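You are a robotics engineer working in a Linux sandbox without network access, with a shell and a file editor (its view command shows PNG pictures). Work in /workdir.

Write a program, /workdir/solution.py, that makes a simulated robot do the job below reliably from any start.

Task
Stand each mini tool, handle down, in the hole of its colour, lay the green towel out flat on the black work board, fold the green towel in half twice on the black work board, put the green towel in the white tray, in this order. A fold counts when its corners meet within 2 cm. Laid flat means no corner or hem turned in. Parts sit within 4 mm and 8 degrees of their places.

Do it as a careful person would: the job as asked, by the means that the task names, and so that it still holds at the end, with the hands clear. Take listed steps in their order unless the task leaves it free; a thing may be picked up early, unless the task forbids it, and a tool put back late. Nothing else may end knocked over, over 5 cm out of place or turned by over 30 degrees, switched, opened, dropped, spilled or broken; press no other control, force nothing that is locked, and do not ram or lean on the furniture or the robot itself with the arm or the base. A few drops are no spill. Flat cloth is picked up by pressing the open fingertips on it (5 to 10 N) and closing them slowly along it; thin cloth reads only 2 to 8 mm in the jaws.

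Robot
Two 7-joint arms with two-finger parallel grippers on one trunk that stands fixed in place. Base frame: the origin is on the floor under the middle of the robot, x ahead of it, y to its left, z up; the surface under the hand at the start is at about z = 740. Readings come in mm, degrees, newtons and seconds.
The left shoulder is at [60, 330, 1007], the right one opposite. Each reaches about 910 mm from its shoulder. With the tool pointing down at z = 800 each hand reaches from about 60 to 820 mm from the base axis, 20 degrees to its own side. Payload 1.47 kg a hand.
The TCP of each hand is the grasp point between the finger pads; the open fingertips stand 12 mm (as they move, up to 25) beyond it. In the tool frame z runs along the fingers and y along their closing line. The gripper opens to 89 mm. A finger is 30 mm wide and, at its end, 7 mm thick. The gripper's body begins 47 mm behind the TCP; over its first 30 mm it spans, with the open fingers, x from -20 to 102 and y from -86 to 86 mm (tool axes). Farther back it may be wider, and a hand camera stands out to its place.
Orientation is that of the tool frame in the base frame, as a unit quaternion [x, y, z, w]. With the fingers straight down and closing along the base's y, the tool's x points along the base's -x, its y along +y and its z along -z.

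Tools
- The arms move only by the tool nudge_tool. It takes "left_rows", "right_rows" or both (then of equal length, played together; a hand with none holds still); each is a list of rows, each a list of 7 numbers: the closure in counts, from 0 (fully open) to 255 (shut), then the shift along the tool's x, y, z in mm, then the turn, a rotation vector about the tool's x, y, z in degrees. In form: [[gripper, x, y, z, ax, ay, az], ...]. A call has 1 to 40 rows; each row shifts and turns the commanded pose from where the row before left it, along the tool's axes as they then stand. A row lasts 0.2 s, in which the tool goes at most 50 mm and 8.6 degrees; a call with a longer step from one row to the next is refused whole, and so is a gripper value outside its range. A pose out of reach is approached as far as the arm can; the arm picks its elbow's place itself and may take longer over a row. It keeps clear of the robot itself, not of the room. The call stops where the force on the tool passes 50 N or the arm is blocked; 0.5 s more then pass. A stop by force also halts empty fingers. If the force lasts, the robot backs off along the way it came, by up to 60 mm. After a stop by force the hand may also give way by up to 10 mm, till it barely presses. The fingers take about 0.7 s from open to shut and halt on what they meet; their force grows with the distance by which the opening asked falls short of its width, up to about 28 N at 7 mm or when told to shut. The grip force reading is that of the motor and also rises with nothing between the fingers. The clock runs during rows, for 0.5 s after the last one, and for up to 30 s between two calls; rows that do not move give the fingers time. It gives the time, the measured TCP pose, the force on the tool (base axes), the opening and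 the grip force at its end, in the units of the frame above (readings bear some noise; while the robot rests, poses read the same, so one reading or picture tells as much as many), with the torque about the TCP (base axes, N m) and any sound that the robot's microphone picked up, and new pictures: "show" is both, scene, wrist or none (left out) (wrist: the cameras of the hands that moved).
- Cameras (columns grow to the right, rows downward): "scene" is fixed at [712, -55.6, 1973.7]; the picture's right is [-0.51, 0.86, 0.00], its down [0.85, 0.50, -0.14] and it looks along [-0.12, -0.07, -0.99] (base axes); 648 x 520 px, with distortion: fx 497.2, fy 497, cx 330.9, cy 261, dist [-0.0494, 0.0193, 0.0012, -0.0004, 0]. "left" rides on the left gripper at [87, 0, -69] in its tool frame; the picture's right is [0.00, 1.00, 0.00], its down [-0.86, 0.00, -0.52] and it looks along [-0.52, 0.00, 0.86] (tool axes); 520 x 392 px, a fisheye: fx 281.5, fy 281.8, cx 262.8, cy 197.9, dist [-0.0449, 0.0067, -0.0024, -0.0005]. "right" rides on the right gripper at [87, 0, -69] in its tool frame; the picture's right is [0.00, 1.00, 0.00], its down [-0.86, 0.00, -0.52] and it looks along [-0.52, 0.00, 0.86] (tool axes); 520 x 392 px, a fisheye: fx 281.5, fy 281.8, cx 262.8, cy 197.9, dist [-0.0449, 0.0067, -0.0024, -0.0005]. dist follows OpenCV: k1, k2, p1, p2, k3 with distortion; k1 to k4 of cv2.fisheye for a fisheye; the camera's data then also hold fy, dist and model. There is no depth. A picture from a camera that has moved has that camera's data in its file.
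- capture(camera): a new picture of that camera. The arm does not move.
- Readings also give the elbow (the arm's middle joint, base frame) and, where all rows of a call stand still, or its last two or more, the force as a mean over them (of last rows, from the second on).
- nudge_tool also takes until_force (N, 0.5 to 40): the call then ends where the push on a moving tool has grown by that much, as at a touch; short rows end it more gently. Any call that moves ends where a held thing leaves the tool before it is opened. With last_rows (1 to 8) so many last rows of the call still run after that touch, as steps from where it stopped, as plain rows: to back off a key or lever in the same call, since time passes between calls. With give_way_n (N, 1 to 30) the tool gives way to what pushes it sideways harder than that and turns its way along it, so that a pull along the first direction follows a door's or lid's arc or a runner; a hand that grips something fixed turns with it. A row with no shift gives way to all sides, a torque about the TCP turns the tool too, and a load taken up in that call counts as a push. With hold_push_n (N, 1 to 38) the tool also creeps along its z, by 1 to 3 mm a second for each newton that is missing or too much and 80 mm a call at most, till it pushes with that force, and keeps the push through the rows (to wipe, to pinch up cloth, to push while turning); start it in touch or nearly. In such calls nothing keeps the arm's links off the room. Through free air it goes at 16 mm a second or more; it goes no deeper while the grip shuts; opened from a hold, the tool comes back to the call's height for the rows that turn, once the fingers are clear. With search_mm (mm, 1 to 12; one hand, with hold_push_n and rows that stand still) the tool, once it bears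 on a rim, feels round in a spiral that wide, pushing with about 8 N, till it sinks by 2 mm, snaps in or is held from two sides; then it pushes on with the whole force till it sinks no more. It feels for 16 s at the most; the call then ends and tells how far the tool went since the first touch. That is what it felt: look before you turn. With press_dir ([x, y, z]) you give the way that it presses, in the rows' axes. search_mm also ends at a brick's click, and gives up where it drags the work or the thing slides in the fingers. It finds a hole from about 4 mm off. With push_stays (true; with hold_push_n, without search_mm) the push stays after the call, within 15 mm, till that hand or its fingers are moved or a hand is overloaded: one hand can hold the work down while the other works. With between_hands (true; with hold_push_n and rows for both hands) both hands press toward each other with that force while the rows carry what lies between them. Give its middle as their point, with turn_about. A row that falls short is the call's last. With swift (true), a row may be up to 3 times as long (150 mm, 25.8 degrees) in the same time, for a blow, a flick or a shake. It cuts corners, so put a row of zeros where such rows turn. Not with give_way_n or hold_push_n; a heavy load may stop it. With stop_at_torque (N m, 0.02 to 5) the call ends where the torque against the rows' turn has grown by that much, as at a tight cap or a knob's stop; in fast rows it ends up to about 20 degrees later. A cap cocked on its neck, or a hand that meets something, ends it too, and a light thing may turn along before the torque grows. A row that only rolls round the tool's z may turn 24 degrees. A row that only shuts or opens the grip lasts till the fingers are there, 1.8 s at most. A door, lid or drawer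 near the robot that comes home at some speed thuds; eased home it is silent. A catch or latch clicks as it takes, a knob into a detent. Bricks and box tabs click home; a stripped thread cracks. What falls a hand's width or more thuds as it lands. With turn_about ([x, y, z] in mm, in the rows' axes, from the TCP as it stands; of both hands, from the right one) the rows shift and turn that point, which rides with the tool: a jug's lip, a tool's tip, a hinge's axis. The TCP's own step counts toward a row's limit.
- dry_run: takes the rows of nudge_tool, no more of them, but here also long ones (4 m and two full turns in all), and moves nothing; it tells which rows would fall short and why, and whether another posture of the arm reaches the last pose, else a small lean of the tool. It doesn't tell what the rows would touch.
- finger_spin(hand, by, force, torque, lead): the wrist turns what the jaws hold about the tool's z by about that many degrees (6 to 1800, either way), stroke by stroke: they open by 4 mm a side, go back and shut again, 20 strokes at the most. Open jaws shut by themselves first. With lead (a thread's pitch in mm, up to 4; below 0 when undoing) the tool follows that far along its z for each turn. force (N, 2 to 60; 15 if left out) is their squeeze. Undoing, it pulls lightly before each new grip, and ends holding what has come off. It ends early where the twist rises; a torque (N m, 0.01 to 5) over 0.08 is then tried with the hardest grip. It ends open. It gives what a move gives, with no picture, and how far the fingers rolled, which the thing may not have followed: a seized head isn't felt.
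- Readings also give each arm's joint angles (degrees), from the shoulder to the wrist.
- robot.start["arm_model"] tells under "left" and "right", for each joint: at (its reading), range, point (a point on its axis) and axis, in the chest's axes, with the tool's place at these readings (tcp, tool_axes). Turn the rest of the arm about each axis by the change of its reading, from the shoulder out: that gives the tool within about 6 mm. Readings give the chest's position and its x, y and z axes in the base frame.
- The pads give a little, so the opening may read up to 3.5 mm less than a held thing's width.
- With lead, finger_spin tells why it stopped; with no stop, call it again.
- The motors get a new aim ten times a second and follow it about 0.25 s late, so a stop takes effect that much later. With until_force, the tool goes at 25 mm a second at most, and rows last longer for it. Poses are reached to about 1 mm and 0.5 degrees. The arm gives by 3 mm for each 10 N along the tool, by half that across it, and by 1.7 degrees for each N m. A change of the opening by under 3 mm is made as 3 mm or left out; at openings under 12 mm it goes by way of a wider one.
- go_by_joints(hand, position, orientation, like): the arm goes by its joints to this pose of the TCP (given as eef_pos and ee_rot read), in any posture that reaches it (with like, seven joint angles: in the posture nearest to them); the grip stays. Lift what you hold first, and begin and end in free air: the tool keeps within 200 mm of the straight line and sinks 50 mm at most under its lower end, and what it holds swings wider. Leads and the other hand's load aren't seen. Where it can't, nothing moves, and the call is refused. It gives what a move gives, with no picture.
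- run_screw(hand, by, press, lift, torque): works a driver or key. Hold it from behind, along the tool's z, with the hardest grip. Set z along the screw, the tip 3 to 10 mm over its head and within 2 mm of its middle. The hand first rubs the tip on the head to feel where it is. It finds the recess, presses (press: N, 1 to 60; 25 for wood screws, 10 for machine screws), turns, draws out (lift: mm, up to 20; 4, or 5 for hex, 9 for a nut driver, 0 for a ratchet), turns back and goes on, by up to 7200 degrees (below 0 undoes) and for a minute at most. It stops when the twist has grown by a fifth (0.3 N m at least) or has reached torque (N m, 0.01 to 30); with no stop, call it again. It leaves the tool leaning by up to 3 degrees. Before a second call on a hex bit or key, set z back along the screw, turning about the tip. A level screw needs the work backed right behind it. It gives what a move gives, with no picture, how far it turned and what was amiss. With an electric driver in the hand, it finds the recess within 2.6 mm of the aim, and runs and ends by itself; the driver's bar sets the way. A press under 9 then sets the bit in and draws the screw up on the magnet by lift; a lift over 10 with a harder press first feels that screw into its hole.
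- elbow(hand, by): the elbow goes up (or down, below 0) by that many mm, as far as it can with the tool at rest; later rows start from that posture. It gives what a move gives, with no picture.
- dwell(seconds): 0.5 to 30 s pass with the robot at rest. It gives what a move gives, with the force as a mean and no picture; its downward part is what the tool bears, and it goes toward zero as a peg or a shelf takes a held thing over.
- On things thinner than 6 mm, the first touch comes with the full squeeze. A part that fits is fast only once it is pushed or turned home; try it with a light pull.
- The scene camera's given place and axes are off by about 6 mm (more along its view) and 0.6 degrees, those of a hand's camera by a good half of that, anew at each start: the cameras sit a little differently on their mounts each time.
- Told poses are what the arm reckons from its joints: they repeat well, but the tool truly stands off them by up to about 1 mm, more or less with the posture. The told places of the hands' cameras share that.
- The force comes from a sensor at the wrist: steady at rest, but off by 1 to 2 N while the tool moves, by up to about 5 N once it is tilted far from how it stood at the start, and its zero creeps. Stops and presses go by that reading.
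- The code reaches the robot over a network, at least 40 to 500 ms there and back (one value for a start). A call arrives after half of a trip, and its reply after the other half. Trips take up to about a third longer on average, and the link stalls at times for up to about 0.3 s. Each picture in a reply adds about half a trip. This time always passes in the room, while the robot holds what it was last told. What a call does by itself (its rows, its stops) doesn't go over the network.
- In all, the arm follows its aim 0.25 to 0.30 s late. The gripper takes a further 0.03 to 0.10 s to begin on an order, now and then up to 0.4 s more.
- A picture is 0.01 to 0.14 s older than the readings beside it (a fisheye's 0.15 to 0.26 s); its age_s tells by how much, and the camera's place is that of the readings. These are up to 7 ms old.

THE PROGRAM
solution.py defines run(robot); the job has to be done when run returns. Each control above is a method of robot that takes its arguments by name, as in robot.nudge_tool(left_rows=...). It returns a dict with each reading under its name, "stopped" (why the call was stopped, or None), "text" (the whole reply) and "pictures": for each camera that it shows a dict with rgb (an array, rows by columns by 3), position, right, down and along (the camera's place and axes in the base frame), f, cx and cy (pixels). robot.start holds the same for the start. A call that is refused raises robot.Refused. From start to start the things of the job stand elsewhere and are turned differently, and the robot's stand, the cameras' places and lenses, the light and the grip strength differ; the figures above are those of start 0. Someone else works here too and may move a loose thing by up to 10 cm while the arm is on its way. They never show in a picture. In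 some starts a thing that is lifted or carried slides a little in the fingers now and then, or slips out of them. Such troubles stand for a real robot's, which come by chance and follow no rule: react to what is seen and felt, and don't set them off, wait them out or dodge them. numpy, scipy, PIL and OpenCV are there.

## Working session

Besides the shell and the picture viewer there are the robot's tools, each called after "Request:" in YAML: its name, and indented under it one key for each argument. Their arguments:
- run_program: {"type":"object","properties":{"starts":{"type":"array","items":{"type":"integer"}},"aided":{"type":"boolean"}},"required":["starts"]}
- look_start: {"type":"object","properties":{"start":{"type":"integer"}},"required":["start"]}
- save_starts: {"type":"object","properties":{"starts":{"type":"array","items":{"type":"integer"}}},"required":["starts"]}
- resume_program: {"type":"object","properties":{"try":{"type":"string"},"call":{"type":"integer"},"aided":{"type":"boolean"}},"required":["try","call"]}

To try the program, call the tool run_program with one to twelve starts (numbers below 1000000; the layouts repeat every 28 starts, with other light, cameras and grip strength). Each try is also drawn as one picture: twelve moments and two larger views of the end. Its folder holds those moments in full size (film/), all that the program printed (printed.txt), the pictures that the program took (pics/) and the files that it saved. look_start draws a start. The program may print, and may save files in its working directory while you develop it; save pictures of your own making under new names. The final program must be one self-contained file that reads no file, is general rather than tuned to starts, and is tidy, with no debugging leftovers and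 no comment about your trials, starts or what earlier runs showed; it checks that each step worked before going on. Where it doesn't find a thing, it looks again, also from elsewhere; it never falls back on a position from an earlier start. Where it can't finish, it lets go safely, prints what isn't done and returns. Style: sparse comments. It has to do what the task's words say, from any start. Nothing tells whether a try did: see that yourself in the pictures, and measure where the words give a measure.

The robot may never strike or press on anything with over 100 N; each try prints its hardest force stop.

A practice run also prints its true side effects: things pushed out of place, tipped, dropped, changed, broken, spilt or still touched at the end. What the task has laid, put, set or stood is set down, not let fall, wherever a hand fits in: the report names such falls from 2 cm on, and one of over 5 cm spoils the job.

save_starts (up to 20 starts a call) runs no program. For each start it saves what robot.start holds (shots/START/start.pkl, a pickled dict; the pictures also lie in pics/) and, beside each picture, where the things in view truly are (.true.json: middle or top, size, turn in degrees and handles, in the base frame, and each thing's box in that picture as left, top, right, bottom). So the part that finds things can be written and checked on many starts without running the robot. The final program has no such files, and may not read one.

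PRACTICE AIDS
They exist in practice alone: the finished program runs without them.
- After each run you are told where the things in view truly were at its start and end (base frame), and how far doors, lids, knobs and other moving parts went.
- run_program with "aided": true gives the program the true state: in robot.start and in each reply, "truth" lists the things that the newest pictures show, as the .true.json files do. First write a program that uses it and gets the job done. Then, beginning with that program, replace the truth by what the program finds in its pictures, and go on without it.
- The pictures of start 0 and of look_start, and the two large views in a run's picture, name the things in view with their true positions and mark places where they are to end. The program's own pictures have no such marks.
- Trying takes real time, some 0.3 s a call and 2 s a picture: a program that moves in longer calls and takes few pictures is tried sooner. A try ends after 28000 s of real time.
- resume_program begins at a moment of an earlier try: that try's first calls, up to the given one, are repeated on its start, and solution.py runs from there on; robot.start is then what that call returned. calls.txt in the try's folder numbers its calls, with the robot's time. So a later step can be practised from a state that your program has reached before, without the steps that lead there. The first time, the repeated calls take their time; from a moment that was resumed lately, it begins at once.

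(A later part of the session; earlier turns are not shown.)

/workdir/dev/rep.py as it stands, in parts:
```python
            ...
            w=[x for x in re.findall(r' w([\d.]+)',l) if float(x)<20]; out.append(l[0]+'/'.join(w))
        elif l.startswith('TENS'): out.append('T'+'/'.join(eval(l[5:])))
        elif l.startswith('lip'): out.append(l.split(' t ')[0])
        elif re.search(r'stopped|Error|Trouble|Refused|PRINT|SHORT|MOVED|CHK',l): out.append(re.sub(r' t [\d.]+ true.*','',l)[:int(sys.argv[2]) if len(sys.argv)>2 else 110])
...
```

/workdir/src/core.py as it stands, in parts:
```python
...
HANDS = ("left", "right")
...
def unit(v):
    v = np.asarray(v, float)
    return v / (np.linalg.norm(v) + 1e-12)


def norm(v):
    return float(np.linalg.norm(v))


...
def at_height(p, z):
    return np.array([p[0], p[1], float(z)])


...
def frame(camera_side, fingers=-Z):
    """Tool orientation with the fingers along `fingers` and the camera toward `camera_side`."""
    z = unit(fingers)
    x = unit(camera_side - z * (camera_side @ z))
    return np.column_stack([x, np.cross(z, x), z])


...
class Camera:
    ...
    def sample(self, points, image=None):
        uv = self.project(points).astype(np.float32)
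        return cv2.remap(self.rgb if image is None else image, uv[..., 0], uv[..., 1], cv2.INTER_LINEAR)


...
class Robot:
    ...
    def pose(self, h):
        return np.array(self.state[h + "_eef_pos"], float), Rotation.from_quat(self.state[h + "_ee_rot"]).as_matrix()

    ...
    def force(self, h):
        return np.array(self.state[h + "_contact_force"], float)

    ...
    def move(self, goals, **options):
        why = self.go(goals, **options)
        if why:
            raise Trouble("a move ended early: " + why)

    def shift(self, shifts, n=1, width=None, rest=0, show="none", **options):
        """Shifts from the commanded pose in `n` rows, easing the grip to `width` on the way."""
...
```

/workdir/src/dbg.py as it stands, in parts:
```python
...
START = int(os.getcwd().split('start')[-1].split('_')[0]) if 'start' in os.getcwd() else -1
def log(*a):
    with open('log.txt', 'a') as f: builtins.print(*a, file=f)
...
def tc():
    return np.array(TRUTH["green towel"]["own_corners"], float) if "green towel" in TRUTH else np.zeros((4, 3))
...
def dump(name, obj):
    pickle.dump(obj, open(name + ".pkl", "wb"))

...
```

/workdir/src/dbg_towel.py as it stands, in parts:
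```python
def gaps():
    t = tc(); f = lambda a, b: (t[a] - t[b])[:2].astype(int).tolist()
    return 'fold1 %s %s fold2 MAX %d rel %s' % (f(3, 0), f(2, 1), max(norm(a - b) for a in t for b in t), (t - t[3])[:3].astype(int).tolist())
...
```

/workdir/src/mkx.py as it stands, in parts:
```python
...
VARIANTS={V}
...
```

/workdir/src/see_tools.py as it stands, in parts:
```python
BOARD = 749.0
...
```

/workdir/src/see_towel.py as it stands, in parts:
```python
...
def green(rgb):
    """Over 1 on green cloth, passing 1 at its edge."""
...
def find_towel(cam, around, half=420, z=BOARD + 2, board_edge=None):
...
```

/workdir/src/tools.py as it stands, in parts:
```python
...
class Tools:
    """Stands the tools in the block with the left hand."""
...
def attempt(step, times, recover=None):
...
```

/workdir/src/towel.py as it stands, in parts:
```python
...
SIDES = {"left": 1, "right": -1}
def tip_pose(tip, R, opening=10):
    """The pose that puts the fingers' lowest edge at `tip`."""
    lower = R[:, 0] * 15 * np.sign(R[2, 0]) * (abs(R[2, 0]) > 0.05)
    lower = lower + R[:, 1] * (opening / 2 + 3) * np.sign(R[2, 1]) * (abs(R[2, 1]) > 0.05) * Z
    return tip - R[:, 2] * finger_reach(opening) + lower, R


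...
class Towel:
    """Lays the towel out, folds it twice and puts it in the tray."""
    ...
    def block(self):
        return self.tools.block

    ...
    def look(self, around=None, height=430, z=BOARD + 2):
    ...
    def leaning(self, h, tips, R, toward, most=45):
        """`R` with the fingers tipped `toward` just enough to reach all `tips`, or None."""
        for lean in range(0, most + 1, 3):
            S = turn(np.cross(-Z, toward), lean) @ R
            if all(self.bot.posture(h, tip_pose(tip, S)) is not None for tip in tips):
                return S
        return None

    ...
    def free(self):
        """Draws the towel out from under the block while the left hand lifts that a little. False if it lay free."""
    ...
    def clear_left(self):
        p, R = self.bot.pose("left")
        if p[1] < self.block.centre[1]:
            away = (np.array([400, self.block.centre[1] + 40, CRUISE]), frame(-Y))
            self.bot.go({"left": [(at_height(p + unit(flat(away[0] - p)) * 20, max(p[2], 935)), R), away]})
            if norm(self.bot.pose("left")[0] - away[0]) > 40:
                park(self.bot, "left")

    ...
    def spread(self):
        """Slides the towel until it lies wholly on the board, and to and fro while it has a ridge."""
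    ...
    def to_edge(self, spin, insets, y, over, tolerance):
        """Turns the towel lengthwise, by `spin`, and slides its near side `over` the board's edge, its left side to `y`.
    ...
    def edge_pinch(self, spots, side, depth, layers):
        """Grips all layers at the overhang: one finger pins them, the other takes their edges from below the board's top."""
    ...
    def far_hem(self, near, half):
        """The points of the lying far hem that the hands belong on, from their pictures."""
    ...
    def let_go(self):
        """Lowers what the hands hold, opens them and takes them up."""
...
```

```bash
cd /workdir; for r in $(seq -w 015 033); do d=$(ls -d runs/${r}_start* 2>/dev/null| head -1); [ -z "$d" ] && continue; n=$(ls -d runs/${r}_start* | wc -l); echo "== $r ($n) $(grep -m1 -A2 '^V = ' $d/solution.py | tr -d ' \n' | cut -c1-330)"; grep -m1 '^VARIANTS' $d/solution.py | sed "s/'s': -\?[0-9]*//g; s/[' ]//g" | cut -c10-420; for e in runs/${r}_start*; do grep -h -m1 GAP2 $e/log.txt 2>/dev/null | sed 's/.*fold2//' | tr -d ' ' | cut -c1-24 | tr '\n' ' '; done; echo; done
```

```text
== 015 (3) 
{40:{g:62,pitch:4,back:1,head:0,push:6,order:[pick,tamper,dibber,lifter,rake,trowel],off:[[0,0],[1,0],[2,0],[3,0],[4,0],[0,0]],},42:{g:66,pitch:0,back:2,head:15,push:6,order:[pick,tamper,dibber,lifter,rake,trowel],off:[[0,0],[0,1],[0,2],[0,3],[0,-2],[0,-4]],},33:{g:62,pitch:4,back:0.3,head:10,push:4,order:[pick,tamper,dibber,brush,spade,trowel],off:[[0,0],[0,0],[0,0],[-2,2],[3,3],[0,0]],}}

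== 016 (4) V=dict(hands=HANDS,xl=90,xr=120,xb=110,push=4,sv=10,b1=2,lv=18,T1=290,B1=130,dip1=30,lean2=20,in1=5,in2=18,b2=2,b3=0,T2=240,B2=130,dip2=28,H=62,tools=1)defrun(robot):V.update(VARIANTS[START]);log(VARIANTS[START])
{49:{tools:1,},52:{tools:0,hands:[right],xr:170,},54:{tools:0,xl:0,xr:0,},68:{tools:1,}}
[5,-18][63,-154] [11,-15][-23,-111] 
== 017 (8) V=dict(hands=HANDS,xl=90,xr=120,xb=110,push=4,sv=10,b1=2,lv=18,T1=290,B1=130,dip1=30,lean2=20,in1=5,in2=18,b2=2,b3=0,T2=240,B2=130,dip2=28,H=62,tools=0,sp=3,d1=12,e1=0,k1=70,w1=20,d2=12,k2=70,w2=20)defrun(robot):V.update(VARIANTS[START]);log(VARIANTS[START])
{56:{},57:{d1:18,in1:8,},58:{k1:140,d2:0,},60:{sp:2,d1:14,e1:-5,},62:{k1:40,d1:14,in1:8,k2:45,},80:{hands:[right],xr:170,d1:16,k1:100,k2:100,},63:{d1:15,in1:7,},64:{d1:15,in1:10,lean2:12,}}
[33,-29][37,-13] [-6,-53][6,-28] [27,4][-6,-107] [7,-9][22,-160] [6,-20][-14,10] 
== 018 (1) V=dict(sp=3)defrun(robot):bot=Robot(robot)
{57:{}}

== 019 (1) V=dict(lv=18,h1=50,in1=30,in2=18,w1=50,w2=50,f1=5,lean2=0,b2=0,b3=0,T2=240,B2=130,dip2=28,edge=445,lane=-139)defrun(robot):V.update(VARIANTS[START]);log(VARIANTS[START])
{57:{}}
[13,-17][30,-140] 
== 020 (1) V=dict(lv=18,in2=14,w2=50,b3=0,edge=445,lane=-139)defrun(robot):V.update(VARIANTS[START]);log(VARIANTS[START])
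{57:{}}

== 021 (1) V=dict(lv=18,lean=45,T=240,B=120,dip=28,low=6,edge=445,lane=-139,rel=20)defrun(robot):V.update(VARIANTS[START]);log(VARIANTS[START])
{56:{}}

== 022 (1) V=dict(lv=18,lean=45,T=240,B=120,dip=28,low=6,edge=445,lane=-139,rel=20)defrun(robot):V.update(VARIANTS[START]);log(VARIANTS[START])
{56:{T:225,}}

== 023 (1) V=dict(e=33,w=88.7,over=12,inset=25,adv=12,side=1,edge=445)defscoop_pose(lip,R,w):down=R[:,1]*-np.sign(R[2,1])
{57:{}}

== 024 (1) V=dict(e=33,w=88.7,over=12,inset=25,adv=12,side=1,edge=445)defscoop_pose(lip,R,w):down=R[:,1]*-np.sign(R[2,1])
{57:{side:-1,}}

== 025 (1) V=dict(w=88.7,inset=20,side=-1,edge=445,path=[(-12,0,62),(5,0,62),(10,10,55),(17,22,42),(27,30,30),(45,22,28)],shots=[1,2,3,4,5],x0=432,h='left')defscoop_pose(lip,R,w):down=R[:,1]*-np.sign(R[2,1])
{57:{}}

== 026 (1) V=dict(spin=90,edge=445,over=7,yc=-150,push=5,deg=4)deftwist(bot,R,at,moves,push):p=tip_pose(at,R,FULL_OPEN)
{57:{}}

== 027 (1) V=dict(edge=445,over=12,push=5,deg=4,f=30,gap=11,pin=7,inl=22,inr=18,low=741.8,H=140,short=30,zend=10,rel=50,stage=9)defpin_pose(pin,side,u,tilt,w):R=frame(side,turn(np.cross(-Z,u),tilt)@-Z)
{57:{}}

== 028 (1) V=dict(edge=445,over=12,push=5,deg=4,f=30,gap=11,pin=7,inl=22,inr=18,low=741.8,H=140,short=30,zend=10,rel=50,stage=9)defpin_pose(pin,side,u,tilt,w):R=frame(side,turn(np.cross(-Z,u),tilt)@-Z)
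{57:{}}

== 029 (1) V=dict(f=20,H=140,zend=12,rel=50,adv=0,lv=14)defrun(robot):V.update(VARIANTS[START]);log(VARIANTS[START])
{57:{}}
[6,-15][16,-19] 
== 030 (1) V=dict(path=[(120,125),(80,95),(53,50)],low=[(25,22),(0,10),(-15,9)],rel=40,adv=20,out=[(20,6),(30,80)],lv=14,lean=0)defrun(robot):V.update(VARIANTS[START]);log(VARIANTS[START])
{57:{}}

== 031 (1) V={}defrun(robot):bot=Robot(robot);ptc(bot,'begin')
{57:{}}
[-22,-6][3,-5] 
== 032 (1) V={}defrun(robot):bot=Robot(robot);ptc(bot,'begin')
{57:{}}

== 033 (8) V=dict(hands=HANDS,xl=90,xr=120,xb=110,push=4,sv=10,b1=2,lv=18,T1=290,B1=130,dip1=30,deg=6,over=10,pin=7,te=2,inl=18,inr=30,gap=62,f=24,H=185,back=34,drag=25,zend=9,adv=22,rel=40,in3=58,f3=26,tools=0,tray=1)defrun(robot):V.update(VARIANTS[START]);log(VARIANTS[START])
{84:{f:20,},85:{f:24,},86:{f:30,},88:{f:37,},89:{f:24,},90:{f:20,te:6,},96:{f:24,},99:{f:30,te:6,}}
GAP2MAX25rel[[3,8,1],[24 GAP2MAX22rel[[4,8,1],[20 GAP2MAX17rel[[5,8,1],[14 GAP2MAX15rel[[5,8,1],[3, GAP2MAX25rel[[4,8,1],[23 GAP2MAX13rel[[0,6,1],[11 GAP2MAX39rel[[3,16,0],[3 GAP2MAX24rel[[1,9,1],[23 
```

```bash
cd /workdir/src; cp towel.py towel_v5.py; cat > x20.py <<'E'

V = dict(spr=1, spr1=0, push=24, po=50, b1=-1, pl=20, pr=15, over=13, inl=18, inr=30, gap=62, f=34, H=185, adv=22, rel=40, in3=50, tools=0, dx=0, dy=-2, step=7,
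         tilt=52, tilt3=25, sp=[(0, 10), (12, 10)])
HIGH, FLAT = [(470, 110), (450, 185)], [(440, 90), (335, 25)]
TR = dict(A=(HIGH, [(149, 160), (130, 135), (110, 115)]),
          B=(HIGH, [(180, 150), (190, 112), (150, 116), (110, 112)]),
          C=(HIGH, [(149, 160), (130, 135), (120, 115), (160, 95), (110, 112)]),
          D=(FLAT, [(225, 85), (185, 112), (150, 120), (110, 112)]),
          E=(FLAT, [(215, 100), (160, 140), (135, 132), (110, 115)]),
          F=(FLAT, [(215, 80), (150, 100), (110, 98)]))
LAST = [(90, 95), (76, 50), (47, 22), (20, 9), (15, 9)]
def spans(bot, u, v):
    tip = at_height(bot.pose('left')[0], BOARD + 3); cam = bot.pictures['left']
    s = np.arange(-170, 70.); pts = tip + u * s[:, None, None] + v * (-75 + np.arange(-3., 4))[None, :, None]
    k = np.nonzero(np.median(cam.sample(pts, green(cam.rgb)), axis=1) > 1)[0]
    tip = at_height(bot.pose('right')[0], BOARD); o = find_towel(bot.pictures['right'], tip - u * 55, 130, BOARD + 3)
    if o is None: return k[-1] - k[0], 0
    a, b = (o.points[np.argmax(o.points @ (u * e - v))] for e in (-1, 1))
    return k[-1] - k[0], (b - a) @ u
def second_fold(self):
    bot, R = self.bot, frame(-Y)
    self.insets = dict(left=V['inl'], right=V['inr'])
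    insets = (self.insets["left"], min(self.seen.lengths.mean(), self.seen.widths.mean()) - self.insets["right"])
    spots = dict(zip(HANDS, self.to_edge(-90, insets, self.block.holes[:, 1].min() - V['gap'], V['over'], 2.5)))
    self.edge_pinch(spots, -Y, V['f'], 2)
    tips = {h: at_height(bot.pose(h)[0] + Y * SIDES[h] * V['spr'], BOARD) for h in HANDS}
    for n, name in enumerate(V['tr']):
        reset, mid = TR[name]; R = frame(-Y)
        if n: reset = [(540, 75)] + reset
        elif reset is FLAT: reset = [(440, 35)] + reset[1:]
        bot.move({h: [tip_pose(np.array([x, tip[1], BOARD + z]), R) for x, z in reset] for h, tip in tips.items()}, step=16, look=True)
        c3 = tc()[3]; msg = ''
        far = {h: np.array([c3[0] + 3, tip[1], BOARD]) for h, tip in tips.items()}
        for half, path in ((0, mid), (60, LAST)):
            if half: far = self.far_hem(far, half)
            v = unit(far["left"] - far["right"]); u, R = np.cross(v, Z), frame(-v)
            ends = dict(left=far['left'] + v * V['dy'] + u * V['dx']); ends['right'] = ends['left'] - v * norm(tips["left"] - tips["right"])
            leans = {h: self.leaning(h, [end + u * 11 + Z * 50], R, X) for h, end in ends.items()}
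            bot.move({h: [tip_pose(end - u * back + Z * up, R if up > 60 else leans[h]) for back, up in path] for h, end in ends.items()}, step=V['step'], look=True)
            msg += '%d,' % (tc()[3] - c3)[0]; c3 = tc()[3]
        log('TRIAL', name, 'mv' + msg, 'B%d/%d' % spans(bot, u, v), 'z%.0f/%.0f' % tuple(bot.force(h)[2] for h in HANDS))
    bot.shift(dict.fromkeys(HANDS, u * V['adv']), 4, width=V['rel'], rest=2)
    bot.shift(dict.fromkeys(HANDS, Z * 70 - u * 8), 6)
    bot.shift({"right": Z * 30 - Y * 90}, 2)
    self.clear_left()
    self.look((ends["left"] + ends["right"]) / 2 - u * 75, 300, BOARD + 4)
    log('GAP2', gaps().split('fold2')[1], self.seen.lengths.round(), self.seen.widths.round())
def run(robot):
    V.update(VARIANTS[START]); log(VARIANTS[START])
    bot = Robot(robot); tools = Tools(bot); T = Towel(bot, tools)
    attempt(tools.survey, 3)
    for _ in range(3):
        if not T.free(): break
        attempt(tools.survey, 3)
    attempt(T.lay_out, 2, T.let_go)
    attempt(T.first_fold, 3, lambda: (T.let_go(), T.look(), T.spread()))
    second_fold(T)
E
python3 - <<'E'
import json
starts=[281,282,284,286,290,292,293,297,298,299,300,301]
o=['ABCDEF','BDAFCE','CEFABD','DAEBFC','EFDCAB','FCBEDA']
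json.dump({s:dict(tr=o[i%6] if i<6 else o[i%6][::-1]) for i,s in enumerate(starts)},open('v.json','w'))
E
python3 mkx.py v.json core.py dbg.py see_tools.py tools.py dbg_tools.py see_towel.py towel.py dbg_towel.py x20.py
sed -i "s/        elif l.startswith('lip'):/        elif l.startswith('TRIAL'): out.append(l[6:])\n        elif l.startswith('lip'):/; s/elif l.startswith('TENS'): out.append/elif l.startswith('TENS') and len(sys.argv)>2: out.append/" ../dev/rep.py
```

```text
built [281, 282, 284, 286, 290, 292, 293, 297, 298, 299, 300, 301]
```

Request:
run_program:
  starts: [281,282,284,286,290,292,293,297,298,299,300,301]
  aided: true

```text
start 281: the program ran to its end; ended at 300 s after 88 calls; force stops 0; side effects: none; picture: runs/048_start281/film.png
truly, at the start (base frame, mm): mini trowel middle [485.0, 230.0, 756.0], turned 179.0 degrees; mini dibber middle [529.0, 234.0, 756.0], turned 179.0 degrees; mini rake middle [573.0, 232.0, 758.0], turned 179.0 degrees; mini brush middle [617.0, 236.0, 756.0], turned 178.0 degrees; mini spade middle [661.0, 234.0, 756.0], turned 179.0 degrees; mini lifter middle [705.0, 233.0, 756.0], turned 179.0 degrees; mini tamper middle [749.0, 238.0, 756.0], turned 179.0 degrees; mini pick middle [793.0, 232.0, 756.0], turned 180.0 degrees; green towel middle [725.0, -178.0, 750.0], its own corners [[512.0, -18.0, 750.0], [506.0, -318.0, 752.0], [929.0, -331.0, 750.0], [934.0, -31.0, 750.0]], 100% lying open; black work board top [725.0, -135.0, 749.0], turned -90.0 degrees; tray top [625.0, -460.0, 753.0], turned -90.0 degrees; black work board middle [725.0, -135.0, 744.0], turned -90.0 degrees
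truly, at the end (base frame, mm): mini trowel middle [485.0, 230.0, 756.0], turned 179.0 degrees; mini dibber middle [529.0, 234.0, 756.0], turned 179.0 degrees; mini rake middle [573.0, 232.0, 758.0], turned 179.0 degrees; mini brush middle [617.0, 236.0, 756.0], turned 178.0 degrees; mini spade middle [661.0, 234.0, 756.0], turned 179.0 degrees; mini lifter middle [705.0, 233.0, 756.0], turned 179.0 degrees; mini tamper middle [749.0, 238.0, 756.0], turned 179.0 degrees; mini pick middle [793.0, 232.0, 756.0], turned 180.0 degrees; green towel middle [543.0, -80.0, 753.0], its own corners [[619.0, 22.0, 751.0], [613.0, 24.0, 752.0], [604.0, 20.0, 755.0], [615.0, 14.0, 750.0]], 27% lying open; black work board top [725.0, -135.0, 749.0], turned -90.0 degrees; tray top [625.0, -460.0, 753.0], turned -90.0 degrees; black work board middle [725.0, -135.0, 744.0], turned -90.0 degrees; tool block middle [640.0, 93.0, 769.0], turned 0.0 degrees; white tray middle [625.0, -460.0, 764.0], turned -90.0 degrees
truly, parts that move: light switch rocker turns from -7 (shut) to 7 (open) degrees: 7 at the start, 7 to 7 on the way, 7 at the end

start 282: the program ran to its end; ended at 306 s after 89 calls; force stops 0; side effects: none; picture: runs/048_start282/film.png
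truly, at the start (base frame, mm): mini trowel middle [485.0, 230.0, 756.0], turned 179.0 degrees; mini dibber middle [529.0, 234.0, 756.0], turned 179.0 degrees; mini rake middle [573.0, 232.0, 758.0], turned 179.0 degrees; mini brush middle [617.0, 236.0, 756.0], turned 178.0 degrees; mini spade middle [661.0, 234.0, 756.0], turned 179.0 degrees; mini lifter middle [705.0, 233.0, 756.0], turned 179.0 degrees; mini tamper middle [749.0, 238.0, 756.0], turned 179.0 degrees; mini pick middle [793.0, 232.0, 756.0], turned 180.0 degrees; green towel middle [699.0, -161.0, 750.0], its own corners [[466.0, -32.0, 750.0], [502.0, -329.0, 752.0], [922.0, -284.0, 750.0], [886.0, 14.0, 750.0]], 100% lying open; black work board top [725.0, -135.0, 749.0], turned -90.0 degrees; tray top [625.0, -460.0, 753.0], turned -90.0 degrees; tool block middle [640.0, 93.0, 769.0], turned 0.0 degrees; black work board middle [725.0, -135.0, 744.0], turned -90.0 degrees
truly, at the end (base frame, mm): mini trowel middle [485.0, 230.0, 756.0], turned 179.0 degrees; mini dibber middle [529.0, 234.0, 756.0], turned 179.0 degrees; mini rake middle [573.0, 232.0, 758.0], turned 179.0 degrees; mini brush middle [617.0, 236.0, 756.0], turned 178.0 degrees; mini spade middle [661.0, 234.0, 756.0], turned 179.0 degrees; mini lifter middle [705.0, 233.0, 756.0], turned 179.0 degrees; mini tamper middle [749.0, 238.0, 756.0], turned 179.0 degrees; mini pick middle [793.0, 232.0, 756.0], turned 180.0 degrees; green towel middle [540.0, -60.0, 754.0], its own corners [[602.0, 54.0, 751.0], [607.0, 48.0, 753.0], [585.0, 33.0, 758.0], [598.0, 41.0, 750.0]], 27% lying open; black work board top [725.0, -135.0, 749.0], turned -90.0 degrees; tray top [625.0, -460.0, 753.0], turned -90.0 degrees; black work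 board middle [725.0, -135.0, 744.0], turned -90.0 degrees; tool block middle [640.0, 93.0, 769.0], turned 0.0 degrees; white tray middle [625.0, -460.0, 764.0], turned -90.0 degrees

start 284: the program ran to its end; ended at 277 s after 86 calls; force stops 0; side effects: none; picture: runs/048_start284/film.png
truly, at the start (base frame, mm): mini trowel middle [485.0, 230.0, 756.0], turned 179.0 degrees; mini dibber middle [529.0, 234.0, 756.0], turned 179.0 degrees; mini rake middle [573.0, 232.0, 758.0], turned 179.0 degrees; mini brush middle [617.0, 236.0, 756.0], turned 178.0 degrees; mini spade middle [661.0, 233.0, 756.0], turned 179.0 degrees; mini lifter middle [705.0, 233.0, 756.0], turned 179.0 degrees; mini tamper middle [749.0, 237.0, 756.0], turned 179.0 degrees; mini pick middle [793.0, 232.0, 756.0], turned 180.0 degrees; green towel middle [628.0, -124.0, 749.0], its own corners [[402.0, 14.0, 741.0], [425.0, -285.0, 743.0], [846.0, -256.0, 750.0], [822.0, 43.0, 750.0]], 100% lying open; black work board top [725.0, -135.0, 749.0], turned -90.0 degrees; tray top [625.0, -460.0, 753.0], turned -90.0 degrees
truly, at the end (base frame, mm): mini trowel middle [485.0, 230.0, 756.0], turned 179.0 degrees; mini dibber middle [529.0, 234.0, 756.0], turned 179.0 degrees; mini rake middle [573.0, 232.0, 758.0], turned 179.0 degrees; mini brush middle [617.0, 236.0, 756.0], turned 178.0 degrees; mini spade middle [661.0, 233.0, 756.0], turned 179.0 degrees; mini lifter middle [705.0, 233.0, 756.0], turned 179.0 degrees; mini tamper middle [749.0, 237.0, 756.0], turned 179.0 degrees; mini pick middle [793.0, 232.0, 756.0], turned 180.0 degrees; green towel middle [548.0, -87.0, 753.0], its own corners [[629.0, 14.0, 751.0], [619.0, 12.0, 753.0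], [613.0, 7.0, 756.0], [625.0, 6.0, 750.0]], 28% lying open; black work board top [725.0, -135.0, 749.0], turned -90.0 degrees; tray top [625.0, -460.0, 753.0], turned -90.0 degrees; black work board middle [725.0, -135.0, 744.0], turned -90.0 degrees; tool block middle [640.0, 93.0, 769.0], turned 0.0 degrees; white tray middle [625.0, -460.0, 764.0], turned -90.0 degrees
truly, parts that move: light switch rocker turns from -7 (shut) to 7 (open) degrees: 7 at the start, 7 to 7 on the way, 7 at the end

start 286: the program ran to its end; ended at 302 s after 87 calls; force stops 0; side effects: none; picture: runs/048_start286/film.png
truly, at the start (base frame, mm): mini trowel middle [485.0, 230.0, 756.0], turned 179.0 degrees; mini dibber middle [529.0, 234.0, 756.0], turned 179.0 degrees; mini rake middle [573.0, 232.0, 758.0], turned 179.0 degrees; mini brush middle [617.0, 236.0, 756.0], turned 178.0 degrees; mini spade middle [661.0, 234.0, 756.0], turned 179.0 degrees; mini lifter middle [705.0, 233.0, 756.0], turned 179.0 degrees; mini tamper middle [749.0, 238.0, 756.0], turned 179.0 degrees; mini pick middle [793.0, 232.0, 756.0], turned 180.0 degrees; green towel middle [669.0, -176.0, 750.0], its own corners [[460.0, -11.0, 750.0], [447.0, -311.0, 752.0], [869.0, -333.0, 750.0], [882.0, -33.0, 750.0]], 100% lying open; black work board top [725.0, -135.0, 749.0], turned -90.0 degrees; tray top [625.0, -460.0, 753.0], turned -90.0 degrees; black work board middle [725.0, -135.0, 744.0], turned -90.0 degrees
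truly, at the end (base frame, mm): mini trowel middle [485.0, 230.0, 756.0], turned 179.0 degrees; mini dibber middle [529.0, 234.0, 756.0], turned 179.0 degrees; mini rake middle [573.0, 232.0, 758.0], turned 179.0 degrees; mini brush middle [617.0, 236.0, 756.0], turned 178.0 degrees; mini spade middle [661.0, 234.0, 756.0], turned 179.0 degrees; mini lifter middle [705.0, 233.0, 756.0], turned 179.0 degrees; mini tamper middle [749.0, 238.0, 756.0], turned 179.0 degrees; mini pick middle [793.0, 232.0, 756.0], turned 180.0 degrees; green towel middle [551.0, -71.0, 753.0], its own corners [[629.0, 30.0, 751.0], [626.0, 30.0, 753.0], [615.0, 24.0, 755.0], [623.0, 23.0, 750.0]], 28% lying open; black work board top [725.0, -135.0, 749.0], turned -90.0 degrees; tray top [625.0, -460.0, 753.0], turned -90.0 degrees; black work board middle [725.0, -135.0, 744.0], turned -90.0 degrees; tool block middle [640.0, 93.0, 769.0], turned 0.0 degrees; white tray middle [625.0, -460.0, 764.0], turned -90.0 degrees
truly, parts that move: light switch rocker turns from -7 (shut) to 7 (open) degrees: 7 at the start, 7 to 7 on the way, 7 at the end

start 290: the program ran to its end; ended at 273 s after 86 calls; force stops 0; side effects: none; picture: runs/048_start290/film.png
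truly, at the start (base frame, mm): mini trowel middle [485.0, 230.0, 756.0], turned 179.0 degrees; mini dibber middle [529.0, 234.0, 756.0], turned 179.0 degrees; mini rake middle [573.0, 232.0, 758.0], turned 179.0 degrees; mini brush middle [617.0, 236.0, 756.0], turned 178.0 degrees; mini spade middle [661.0, 234.0, 756.0], turned 179.0 degrees; mini lifter middle [705.0, 233.0, 756.0], turned 179.0 degrees; mini tamper middle [749.0, 238.0, 756.0], turned 179.0 degrees; mini pick middle [793.0, 232.0, 756.0], turned 180.0 degrees; green towel middle [663.0, -121.0, 750.0], its own corners [[440.0, 25.0, 750.0], [454.0, -275.0, 752.0], [876.0, -260.0, 750.0], [863.0, 40.0, 750.0]], 100% lying open; black work board top [725.0, -135.0, 749.0], turned -90.0 degrees; tray top [625.0, -460.0, 753.0], turned -90.0 degrees
truly, at the end (base frame, mm): mini trowel middle [485.0, 230.0, 756.0], turned 179.0 degrees; mini dibber middle [529.0, 234.0, 756.0], turned 179.0 degrees; mini rake middle [573.0, 232.0, 758.0], turned 179.0 degrees; mini brush middle [617.0, 236.0, 756.0], turned 178.0 degrees; mini spade middle [661.0, 234.0, 756.0], turned 179.0 degrees; mini lifter middle [705.0, 233.0, 756.0], turned 179.0 degrees; mini tamper middle [749.0, 238.0, 756.0], turned 179.0 degrees; mini pick middle [793.0, 232.0, 756.0], turned 180.0 degrees; green towel middle [546.0, -89.0, 753.0], its own corners [[624.0, 13.0, 751.0], [619.0, 11.0, 753.0], [610.0, 8.0, 755.0], [622.0, 5.0, 750.0]], 28% lying open; black work board top [725.0, -135.0, 749.0], turned -90.0 degrees; tray top [625.0, -460.0, 753.0], turned -90.0 degrees; black work board middle [725.0, -135.0, 744.0], turned -90.0 degrees; tool block middle [640.0, 93.0, 769.0], turned 0.0 degrees; white tray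 middle [625.0, -460.0, 764.0], turned -90.0 degrees
truly, parts that move: light switch rocker turns from -7 (shut) to 7 (open) degrees: 7 at the start, 7 to 7 on the way, 7 at the end

start 292: the program ran to its end; ended at 297 s after 89 calls; force stops 0; side effects: none; picture: runs/048_start292/film.png
truly, at the start (base frame, mm): mini trowel middle [485.0, 130.0, 756.0], turned 179.0 degrees; mini dibber middle [529.0, 134.0, 756.0], turned 179.0 degrees; mini rake middle [573.0, 132.0, 758.0], turned 179.0 degrees; mini brush middle [617.0, 136.0, 756.0], turned 178.0 degrees; mini spade middle [661.0, 134.0, 756.0], turned 179.0 degrees; mini lifter middle [705.0, 133.0, 756.0], turned 179.0 degrees; mini tamper middle [749.0, 138.0, 756.0], turned 179.0 degrees; mini pick middle [793.0, 132.0, 756.0], turned 180.0 degrees; green towel middle [725.0, -255.0, 750.0], its own corners [[531.0, -73.0, 750.0], [492.0, -370.0, 752.0], [911.0, -429.0, 750.0], [949.0, -132.0, 750.0]], 100% lying open; black work board top [725.0, -235.0, 749.0], turned -90.0 degrees; tray top [625.0, -560.0, 753.0], turned -90.0 degrees
truly, at the end (base frame, mm): mini trowel middle [485.0, 130.0, 756.0], turned 179.0 degrees; mini dibber middle [529.0, 134.0, 756.0], turned 179.0 degrees; mini rake middle [573.0, 132.0, 758.0], turned 179.0 degrees; mini brush middle [617.0, 136.0, 756.0], turned 178.0 degrees; mini spade middle [661.0, 134.0, 756.0], turned 179.0 degrees; mini lifter middle [705.0, 133.0, 756.0], turned 179.0 degrees; mini tamper middle [749.0, 138.0, 756.0], turned 179.0 degrees; mini pick middle [793.0, 132.0, 756.0], turned 180.0 degrees; green towel middle [545.0, -190.0, 753.0], its own corners [[622.0, -85.0, 751.0], [613.0, -89.0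, 753.0], [607.0, -94.0, 755.0], [619.0, -94.0, 750.0]], 27% lying open; black work board top [725.0, -235.0, 749.0], turned -90.0 degrees; tray top [625.0, -560.0, 753.0], turned -90.0 degrees; black work board middle [725.0, -235.0, 744.0], turned -90.0 degrees; tool block middle [640.0, -7.0, 769.0], turned 0.0 degrees; white tray middle [625.0, -560.0, 764.0], turned -90.0 degrees
truly, parts that move: light switch rocker turns from -7 (shut) to 7 (open) degrees: 7 at the start, 7 to 7 on the way, 7 at the end

start 293: the program ran to its end; ended at 199 s after 71 calls; force stops 0; side effects: td towel is still touched; picture: runs/048_start293/film.png
truly, at the start (base frame, mm): mini trowel middle [485.0, 230.0, 756.0], turned 179.0 degrees; mini dibber middle [529.0, 234.0, 756.0], turned 179.0 degrees; mini rake middle [573.0, 232.0, 758.0], turned 179.0 degrees; mini brush middle [617.0, 236.0, 756.0], turned 178.0 degrees; mini spade middle [661.0, 234.0, 756.0], turned 179.0 degrees; mini lifter middle [705.0, 233.0, 756.0], turned 179.0 degrees; mini tamper middle [749.0, 238.0, 756.0], turned 179.0 degrees; mini pick middle [793.0, 232.0, 756.0], turned 180.0 degrees; green towel middle [654.0, -160.0, 750.0], its own corners [[422.0, -30.0, 744.0], [456.0, -328.0, 752.0], [876.0, -284.0, 750.0], [842.0, 14.0, 750.0]], 100% lying open; black work board top [725.0, -135.0, 749.0], turned -90.0 degrees; tray top [625.0, -460.0, 753.0], turned -90.0 degrees; tool block middle [640.0, 93.0, 769.0], turned 0.0 degrees; black work board middle [725.0, -135.0, 744.0], turned -90.0 degrees; white tray middle [625.0, -460.0, 764.0], turned -90.0 degrees
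truly, at the end (base frame, mm): mini trowel middle [485.0, 230.0, 756.0], turned 179.0 degrees; mini dibber middle [529.0, 234.0, 756.0], turned 179.0 degrees; mini rake middle [573.0, 232.0, 758.0], turned 179.0 degrees; mini brush middle [617.0, 236.0, 756.0], turned 178.0 degrees; mini spade middle [661.0, 234.0, 756.0], turned 179.0 degrees; mini lifter middle [705.0, 233.0, 756.0], turned 179.0 degrees; mini tamper middle [749.0, 238.0, 756.0], turned 179.0 degrees; mini pick middle [793.0, 232.0, 756.0], turned 180.0 degrees; green towel middle [543.0, -79.0, 755.0], its own corners [[615.0, 35.0, 751.0], [589.0, 18.0, 772.0], [588.0, 13.0, 768.0], [610.0, 28.0, 750.0]], 28% lying open; black work board top [725.0, -135.0, 749.0], turned -90.0 degrees; tray top [625.0, -460.0, 753.0], turned -90.0 degrees; tool block middle [640.0, 93.0, 769.0], turned 0.0 degrees; black work board middle [725.0, -135.0, 744.0], turned -90.0 degrees; white tray middle [625.0, -460.0, 764.0], turned -90.0 degrees

start 297: the program ran to its end; ended at 295 s after 92 calls; force stops 0; side effects: none; picture: runs/048_start297/film.png
truly, at the start (base frame, mm): mini trowel middle [485.0, 230.0, 756.0], turned 179.0 degrees; mini dibber middle [529.0, 234.0, 756.0], turned 179.0 degrees; mini rake middle [573.0, 232.0, 758.0], turned 179.0 degrees; mini brush middle [617.0, 236.0, 756.0], turned 178.0 degrees; mini spade middle [661.0, 234.0, 756.0], turned 179.0 degrees; mini lifter middle [705.0, 233.0, 756.0], turned 179.0 degrees; mini tamper middle [749.0, 238.0, 756.0], turned 179.0 degrees; mini pick middle [793.0, 232.0, 756.0], turned 180.0 degrees; green towel middle [630.0, -114.0, 749.0], its own corners [[417.0, 43.0, 741.0], [414.0, -256.0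, 744.0], [836.0, -264.0, 750.0], [838.0, 36.0, 750.0]], 100% lying open; black work board top [725.0, -135.0, 749.0], turned -90.0 degrees; tray top [625.0, -460.0, 753.0], turned -90.0 degrees
truly, at the end (base frame, mm): mini trowel middle [485.0, 230.0, 756.0], turned 179.0 degrees; mini dibber middle [529.0, 234.0, 756.0], turned 179.0 degrees; mini rake middle [573.0, 232.0, 758.0], turned 179.0 degrees; mini brush middle [617.0, 236.0, 756.0], turned 178.0 degrees; mini spade middle [661.0, 234.0, 756.0], turned 179.0 degrees; mini lifter middle [705.0, 233.0, 756.0], turned 179.0 degrees; mini tamper middle [749.0, 238.0, 756.0], turned 179.0 degrees; mini pick middle [793.0, 232.0, 756.0], turned 180.0 degrees; green towel middle [547.0, -89.0, 753.0], its own corners [[632.0, 9.0, 751.0], [621.0, 9.0, 753.0], [613.0, 6.0, 755.0], [630.0, 0.0, 750.0]], 28% lying open; black work board top [725.0, -135.0, 749.0], turned -90.0 degrees; tray top [625.0, -460.0, 753.0], turned -90.0 degrees; black work board middle [725.0, -135.0, 744.0], turned -90.0 degrees; tool block middle [640.0, 93.0, 769.0], turned 0.0 degrees; white tray middle [625.0, -460.0, 764.0], turned -90.0 degrees

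start 298: the program ran to its end; ended at 279 s after 90 calls; force stops 0; side effects: none; picture: runs/048_start298/film.png
truly, at the start (base frame, mm): mini trowel middle [485.0, 230.0, 756.0], turned 179.0 degrees; mini dibber middle [529.0, 234.0, 756.0], turned 179.0 degrees; mini rake middle [573.0, 232.0, 758.0], turned 179.0 degrees; mini brush middle [617.0, 236.0, 756.0], turned 178.0 degrees; mini spade middle [661.0, 234.0, 756.0], turned 179.0 degrees; mini lifter middle [705.0, 233.0, 756.0], turned 179.0 degrees; mini tamper middle [749.0, 238.0, 756.0], turned 179.0 degrees; mini pick middle [793.0, 232.0, 756.0], turned 180.0 degrees; green towel middle [703.0, -131.0, 750.0], its own corners [[490.0, 29.0, 750.0], [484.0, -271.0, 752.0], [906.0, -284.0, 750.0], [913.0, 16.0, 750.0]], 100% lying open; black work board top [725.0, -135.0, 749.0], turned -90.0 degrees; tray top [625.0, -460.0, 753.0], turned -90.0 degrees; tool block middle [640.0, 93.0, 769.0], turned 0.0 degrees; black work board middle [725.0, -135.0, 744.0], turned -90.0 degrees; white tray middle [625.0, -460.0, 764.0], turned -90.0 degrees
truly, at the end (base frame, mm): mini trowel middle [485.0, 230.0, 756.0], turned 179.0 degrees; mini dibber middle [529.0, 234.0, 756.0], turned 179.0 degrees; mini rake middle [573.0, 232.0, 758.0], turned 179.0 degrees; mini brush middle [617.0, 236.0, 756.0], turned 178.0 degrees; mini spade middle [661.0, 234.0, 756.0], turned 179.0 degrees; mini lifter middle [705.0, 233.0, 756.0], turned 179.0 degrees; mini tamper middle [749.0, 238.0, 756.0], turned 179.0 degrees; mini pick middle [793.0, 232.0, 756.0], turned 180.0 degrees; green towel middle [548.0, -89.0, 753.0], its own corners [[623.0, 18.0, 751.0], [621.0,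 11.0, 753.0], [612.0, 4.0, 755.0], [620.0, 10.0, 750.0]], 28% lying open; black work board top [725.0, -135.0, 749.0], turned -90.0 degrees; tray top [625.0, -460.0, 753.0], turned -90.0 degrees; black work board middle [725.0, -135.0, 744.0], turned -90.0 degrees; tool block middle [640.0, 93.0, 769.0], turned 0.0 degrees; white tray middle [625.0, -460.0, 764.0], turned -90.0 degrees

start 299: the program ran to its end; ended at 327 s after 98 calls; force stops 0; side effects: none; picture: runs/048_start299/film.png
truly, at the start (base frame, mm): mini trowel middle [485.0, 180.0, 756.0], turned 179.0 degrees; mini dibber middle [529.0, 184.0, 756.0], turned 179.0 degrees; mini rake middle [573.0, 182.0, 758.0], turned 179.0 degrees; mini brush middle [617.0, 186.0, 756.0], turned 178.0 degrees; mini spade middle [661.0, 183.0, 756.0], turned 179.0 degrees; mini lifter middle [705.0, 183.0, 756.0], turned 179.0 degrees; mini tamper middle [749.0, 187.0, 756.0], turned 179.0 degrees; mini pick middle [793.0, 182.0, 756.0], turned 180.0 degrees; green towel middle [642.0, -215.0, 750.0], its own corners [[429.0, -56.0, 747.0], [424.0, -355.0, 746.0], [846.0, -368.0, 750.0], [851.0, -68.0, 750.0]], 100% lying open; black work board top [725.0, -185.0, 749.0], turned -90.0 degrees; tray top [625.0, -510.0, 753.0], turned -90.0 degrees
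truly, at the end (base frame, mm): mini trowel middle [485.0, 180.0, 756.0], turned 179.0 degrees; mini dibber middle [529.0, 184.0, 756.0], turned 179.0 degrees; mini rake middle [573.0, 182.0, 758.0], turned 179.0 degrees; mini brush middle [617.0, 186.0, 756.0], turned 178.0 degrees; mini spade middle [661.0, 183.0, 756.0], turned 179.0 degrees; mini lifter middle [705.0, 183.0, 756.0], turned 179.0 degrees; mini tamper middle [749.0, 187.0, 756.0], turned 179.0 degrees; mini pick middle [793.0, 182.0, 756.0], turned 180.0 degrees; green towel middle [539.0, -132.0, 753.0], its own corners [[613.0, -27.0, 751.0], [610.0, -31.0, 753.0], [600.0, -34.0, 755.0], [609.0, -36.0, 750.0]], 27% lying open; black work board top [725.0, -185.0, 749.0], turned -90.0 degrees; tray top [625.0, -510.0, 753.0], turned -90.0 degrees; black work board middle [725.0, -185.0, 744.0], turned -90.0 degrees; tool block middle [640.0, 43.0, 769.0], turned 0.0 degrees; white tray middle [625.0, -510.0, 764.0], turned -90.0 degrees
truly, parts that move: light switch rocker turns from -7 (shut) to 7 (open) degrees: 7 at the start, 7 to 7 on the way, 7 at the end

start 300: the program ran to its end; ended at 296 s after 86 calls; force stops 0; side effects: none; picture: runs/048_start300/film.png
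truly, at the start (base frame, mm): mini trowel middle [485.0, 230.0, 756.0], turned 179.0 degrees; mini dibber middle [529.0, 234.0, 756.0], turned 179.0 degrees; mini rake middle [573.0, 232.0, 758.0], turned 179.0 degrees; mini brush middle [617.0, 236.0, 756.0], turned 178.0 degrees; mini spade middle [661.0, 234.0, 756.0], turned 179.0 degrees; mini lifter middle [705.0, 233.0, 756.0], turned 179.0 degrees; mini tamper middle [749.0, 238.0, 756.0], turned 179.0 degrees; mini pick middle [793.0, 232.0, 756.0], turned 180.0 degrees; green towel middle [650.0, -157.0, 750.0], its own corners [[425.0, -15.0, 745.0], [444.0, -315.0, 752.0], [866.0, -292.0, 750.0], [846.0, 7.0, 750.0]], 100% lying open; black work board top [725.0, -135.0, 749.0], turned -90.0 degrees; tray top [625.0, -460.0, 753.0], turned -90.0 degrees; black work board middle [725.0, -135.0, 744.0], turned -90.0 degrees; white tray middle [625.0, -460.0, 764.0], turned -90.0 degrees; tool block middle [640.0, 93.0, 769.0], turned 0.0 degrees
truly, at the end (base frame, mm): mini trowel middle [485.0, 230.0, 756.0], turned 179.0 degrees; mini dibber middle [529.0, 234.0, 756.0], turned 179.0 degrees; mini rake middle [573.0, 232.0, 758.0], turned 179.0 degrees; mini brush middle [617.0, 236.0, 756.0], turned 178.0 degrees; mini spade middle [661.0, 234.0, 756.0], turned 179.0 degrees; mini lifter middle [705.0, 233.0, 756.0], turned 179.0 degrees; mini tamper middle [749.0, 238.0, 756.0], turned 179.0 degrees; mini pick middle [793.0, 232.0, 756.0], turned 180.0 degrees; green towel middle [542.0, -82.0, 753.0], its own corners [[618.0, 22.0, 751.0], [614.0, 20.0, 753.0], [605.0, 15.0, 755.0], [614.0, 12.0, 750.0]], 27% lying open; black work board top [725.0, -135.0, 749.0], turned -90.0 degrees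; tray top [625.0, -460.0, 753.0], turned -90.0 degrees; black work board middle [725.0, -135.0, 744.0], turned -90.0 degrees; tool block middle [640.0, 93.0, 769.0], turned 0.0 degrees; white tray middle [625.0, -460.0, 764.0], turned -90.0 degrees
truly, parts that move: light switch rocker turns from -7 (shut) to 7 (open) degrees: 7 at the start, 7 to 7 on the way, 7 at the end

start 301: the program ran to its end; ended at 302 s after 97 calls; force stops 0; side effects: none; picture: runs/048_start301/film.png
truly, at the start (base frame, mm): mini trowel middle [485.0, 230.0, 756.0], turned 179.0 degrees; mini dibber middle [529.0, 234.0, 756.0], turned 179.0 degrees; mini rake middle [573.0, 232.0, 758.0], turned 179.0 degrees; mini brush middle [617.0, 236.0, 756.0], turned 178.0 degrees; mini spade middle [661.0, 234.0, 756.0], turned 179.0 degrees; mini lifter middle [705.0, 233.0, 756.0], turned 179.0 degrees; mini tamper middle [749.0, 238.0, 756.0], turned 179.0 degrees; mini pick middle [793.0, 232.0, 756.0], turned 180.0 degrees; green towel middle [623.0, -154.0, 749.0], its own corners [[387.0, -34.0, 741.0], [432.0, -330.0, 749.0], [850.0, -270.0, 750.0], [804.0, 27.0, 750.0]], 100% lying open; black work board top [725.0, -135.0, 749.0], turned -90.0 degrees; tray top [625.0, -460.0, 753.0], turned -90.0 degrees; tool block middle [640.0, 93.0, 769.0], turned 0.0 degrees; white tray middle [625.0, -460.0, 764.0], turned -90.0 degrees; black work board middle [725.0, -135.0, 744.0], turned -90.0 degrees
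truly, at the end (base frame, mm): mini trowel middle [485.0, 230.0, 756.0], turned 179.0 degrees; mini dibber middle [529.0, 234.0, 756.0], turned 179.0 degrees; mini rake middle [573.0, 232.0, 758.0], turned 179.0 degrees; mini brush middle [617.0, 236.0, 756.0], turned 178.0 degrees; mini spade middle [661.0, 234.0, 756.0], turned 179.0 degrees; mini lifter middle [705.0, 233.0, 756.0], turned 179.0 degrees; mini tamper middle [749.0, 238.0, 756.0], turned 179.0 degrees; mini pick middle [793.0, 232.0, 756.0], turned 180.0 degrees; green towel middle [540.0, -84.0, 753.0], its own corners [[612.0, 24.0, 751.0], [612.0, 17.0, 753.0], [600.0, 13.0, 755.0], [608.0, 14.0, 750.0]], 27% lying open; black work board top [725.0, -135.0, 749.0], turned -90.0 degrees; tray top [625.0, -460.0, 753.0], turned -90.0 degrees; black work board middle [725.0, -135.0, 744.0], turned -90.0 degrees; tool block middle [640.0, 93.0, 769.0], turned 0.0 degrees; white tray middle [625.0, -460.0, 764.0], turned -90.0 degrees
```

```bash
cd /workdir; python3 dev/rep.py 048
```

```text
281 tr:ABCDEF,s:0; r2.3/2.3; CHK -9 2; CHK 3 2; F1 [8,-4] [4,-3] [210 214] [300 308]; c6.8/4.9; r2.7/2.7; A mv0,12, B159/0 z2/1; B mv0,9, B157/0 z2/2; C mv0,11, B159/0 z2/1; D mv0,12, B158/0 z2/1; E mv0,11, B156/0 z2/1; F mv0,14, B159/0 z2/1; F2 15 4,8 -2,10 -11,6 L152 147
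282 tr:BDAFCE,s:0; r2.4/2.8; CHK -6 -0; CHK 0 1; F1 [6,-4] [5,-3] [208 212] [299 301]; c2.8/6.8; r2.8/2.8; B mv-5,19, B160/0 z1/2; D mv-3,16, B159/0 z0/1; A mv0,18, B158/0 z1/2; F mv-2,17, B159/0 z1/1; C mv0,17, B160/0 z0/1; E mv-5,18, B159/0 z1/2; F2 27 4,13 9,7 -13,-8 L158 137
284 tr:CEFABD,s:0; r2.4/2.4; CHK -7 -3; CHK -3 -3; F1 [8,-5] [5,-5] [208 212] [301 308]; c2.7/7.3; r2.4/2.7; C mv0,13, B154/0 z1/2; E mv-1,17, B155/0 z1/1; F mv0,17, B160/0 z1/1; A mv0,18, B158/0 z1/1; B mv-1,18, B160/0 z0/1; D mv0,19, B159/0 z1/1; F2 18 4,8 -6,6 -12,1 L152 146
286 tr:DAEBFC,s:0; r2.4/2.4; CHK 1 -4; CHK 1 -3; F1 [0,-10] [7,-11] [190 204] [309 312]; c2.8/4.3; r2.4/2.8; D mv0,12, B160/0 z2/2; A mv1,14, B162/0 z4/1; E mv0,13, B164/0 z3/1; B mv0,15, B163/0 z2/2; F mv0,15, B163/0 z0/3; C mv-1,15, B162/0 z2/2; F2 15 6,7 3,7 -8,1 L154 147
290 tr:EFDCAB,s:0; r2.3/2.3; CHK 5 -6; CHK 2 -5; F1 [9,-3] [2,-2] [210 211] [300 307]; c2.9/2.9; r2.3/2.9; E mv0,12, B161/0 z0/1; F mv0,16, B160/0 z1/1; D mv-1,15, B158/0 z0/0; C mv0,16, B159/0 z0/1; A mv0,16, B157/0 z1/1; B mv-2,17, B157/0 z0/1; F2 15 2,8 -3,6 -12,3 L151 144
292 tr:FCBEDA,s:-100; r2.3/2.3; CHK -3 -2; CHK 5 -2; F1 [8,-5] [6,-5] [211 209] [298 307]; c4.8/2.8; r3.2/2.8; F mv0,13, B157/0 z0/3; C mv-2,15, B160/0 z0/3; B mv-2,15, B158/0 z0/2; E mv-2,14, B160/0 z0/2; D mv0,14, B158/0 z0/2; A mv0,16, B159/0 z0/2; F2 17 3,9 -6,5 -12,0 L151 145
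293 tr:FEDCBA,s:0; r2.3/2.3; CHK -4 0; CHK 4 0; F1 [6,-6] [6,-6] [191 212] [300 311]; c8.4/3.1; r2.3/3.1; F mv-1,14, B158/0 z-16/21; E mv-5,11, B159/0 z-24/28; SHORT {'left': (array([588.5,  15.5, 783.2]), array([589.2,   6.9, 781.1]), array([  2.4,  49.2,  38.5,  87.4,; raise Trouble("a move ended early: " + why); <run_path>.Trouble: a move ended early: fell short; PRINT CRASH
297 tr:ECFADB,s:0; r2.4/2.4; CHK -2 -2; CHK 2 -0; F1 [10,-3] [3,-3] [212 210] [300 308]; c6.5/3.6; r2.9/2.9; E mv0,13, B152/0 z2/2; C mv0,21, B159/0 z2/2; F mv0,21, B159/0 z1/1; A mv-1,20, B159/0 z1/1; D mv0,21, B159/0 z1/1; B mv-3,22, B159/0 z1/1; F2 19 2,9 -9,9 -17,6 L150 146
298 tr:DBAFEC,s:0; r2.3/2.3; CHK -9 1; CHK -1 2; F1 [8,-4] [6,-4] [190 213] [301 311]; c7.0/2.7; r2.3/2.7; D mv0,9, B157/0 z0/4; B mv0,11, B157/0 z0/3; A mv0,11, B157/0 z0/3; F mv0,12, B155/0 z3/1; E mv0,13, B154/0 z2/2; C mv0,12, B155/0 z2/2; F2 18 3,8 1,1 -8,-6 L151 147
299 tr:CFBEAD,s:-50; r2.4/2.4; CHK -2 -3; CHK 2 -0; F1 [9,-4] [6,-3] [209 216] [301 310]; c2.7/2.7; r2.4/2.7; C mv0,12, B158/0 z4/1; F mv1,15, B158/0 z3/1; B mv0,14, B159/0 z4/1; E mv-1,14, B160/0 z4/1; A mv0,14, B159/0 z4/1; D mv0,14, B157/0 z3/1; F2 15 4,9 1,5 -9,2 L151 147
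300 tr:BACDFE,s:0; r2.4/2.8; CHK -3 -1; CHK 3 1; F1 [10,-2] [5,-2] [212 211] [301 307]; c7.3/7.3; r2.4/2.8; B mv0,14, B157/0 z3/1; A mv0,14, B159/0 z2/1; C mv0,15, B160/0 z2/1; D mv0,13, B158/0 z2/1; F mv0,14, B160/0 z2/1; E mv0,14, B159/0 z2/1; F2 15 4,10 0,8 -9,3 L152 148
301 tr:ADEBCF,s:0; r2.4/2.4; CHK -0 -5; CHK 2 -3; F1 [7,-5] [5,-5] [210 212] [298 305]; c2.7/2.7; r2.4/2.7; A mv0,13, B157/0 z3/0; D mv0,13, B157/0 z2/0; E mv0,13, B158/0 z2/0; B mv0,13, B157/0 z2/0; C mv0,13, B157/0 z2/1; F mv0,13, B158/0 z2/0; F2 16 4,10 4,3 -8,-1 L151 147
```

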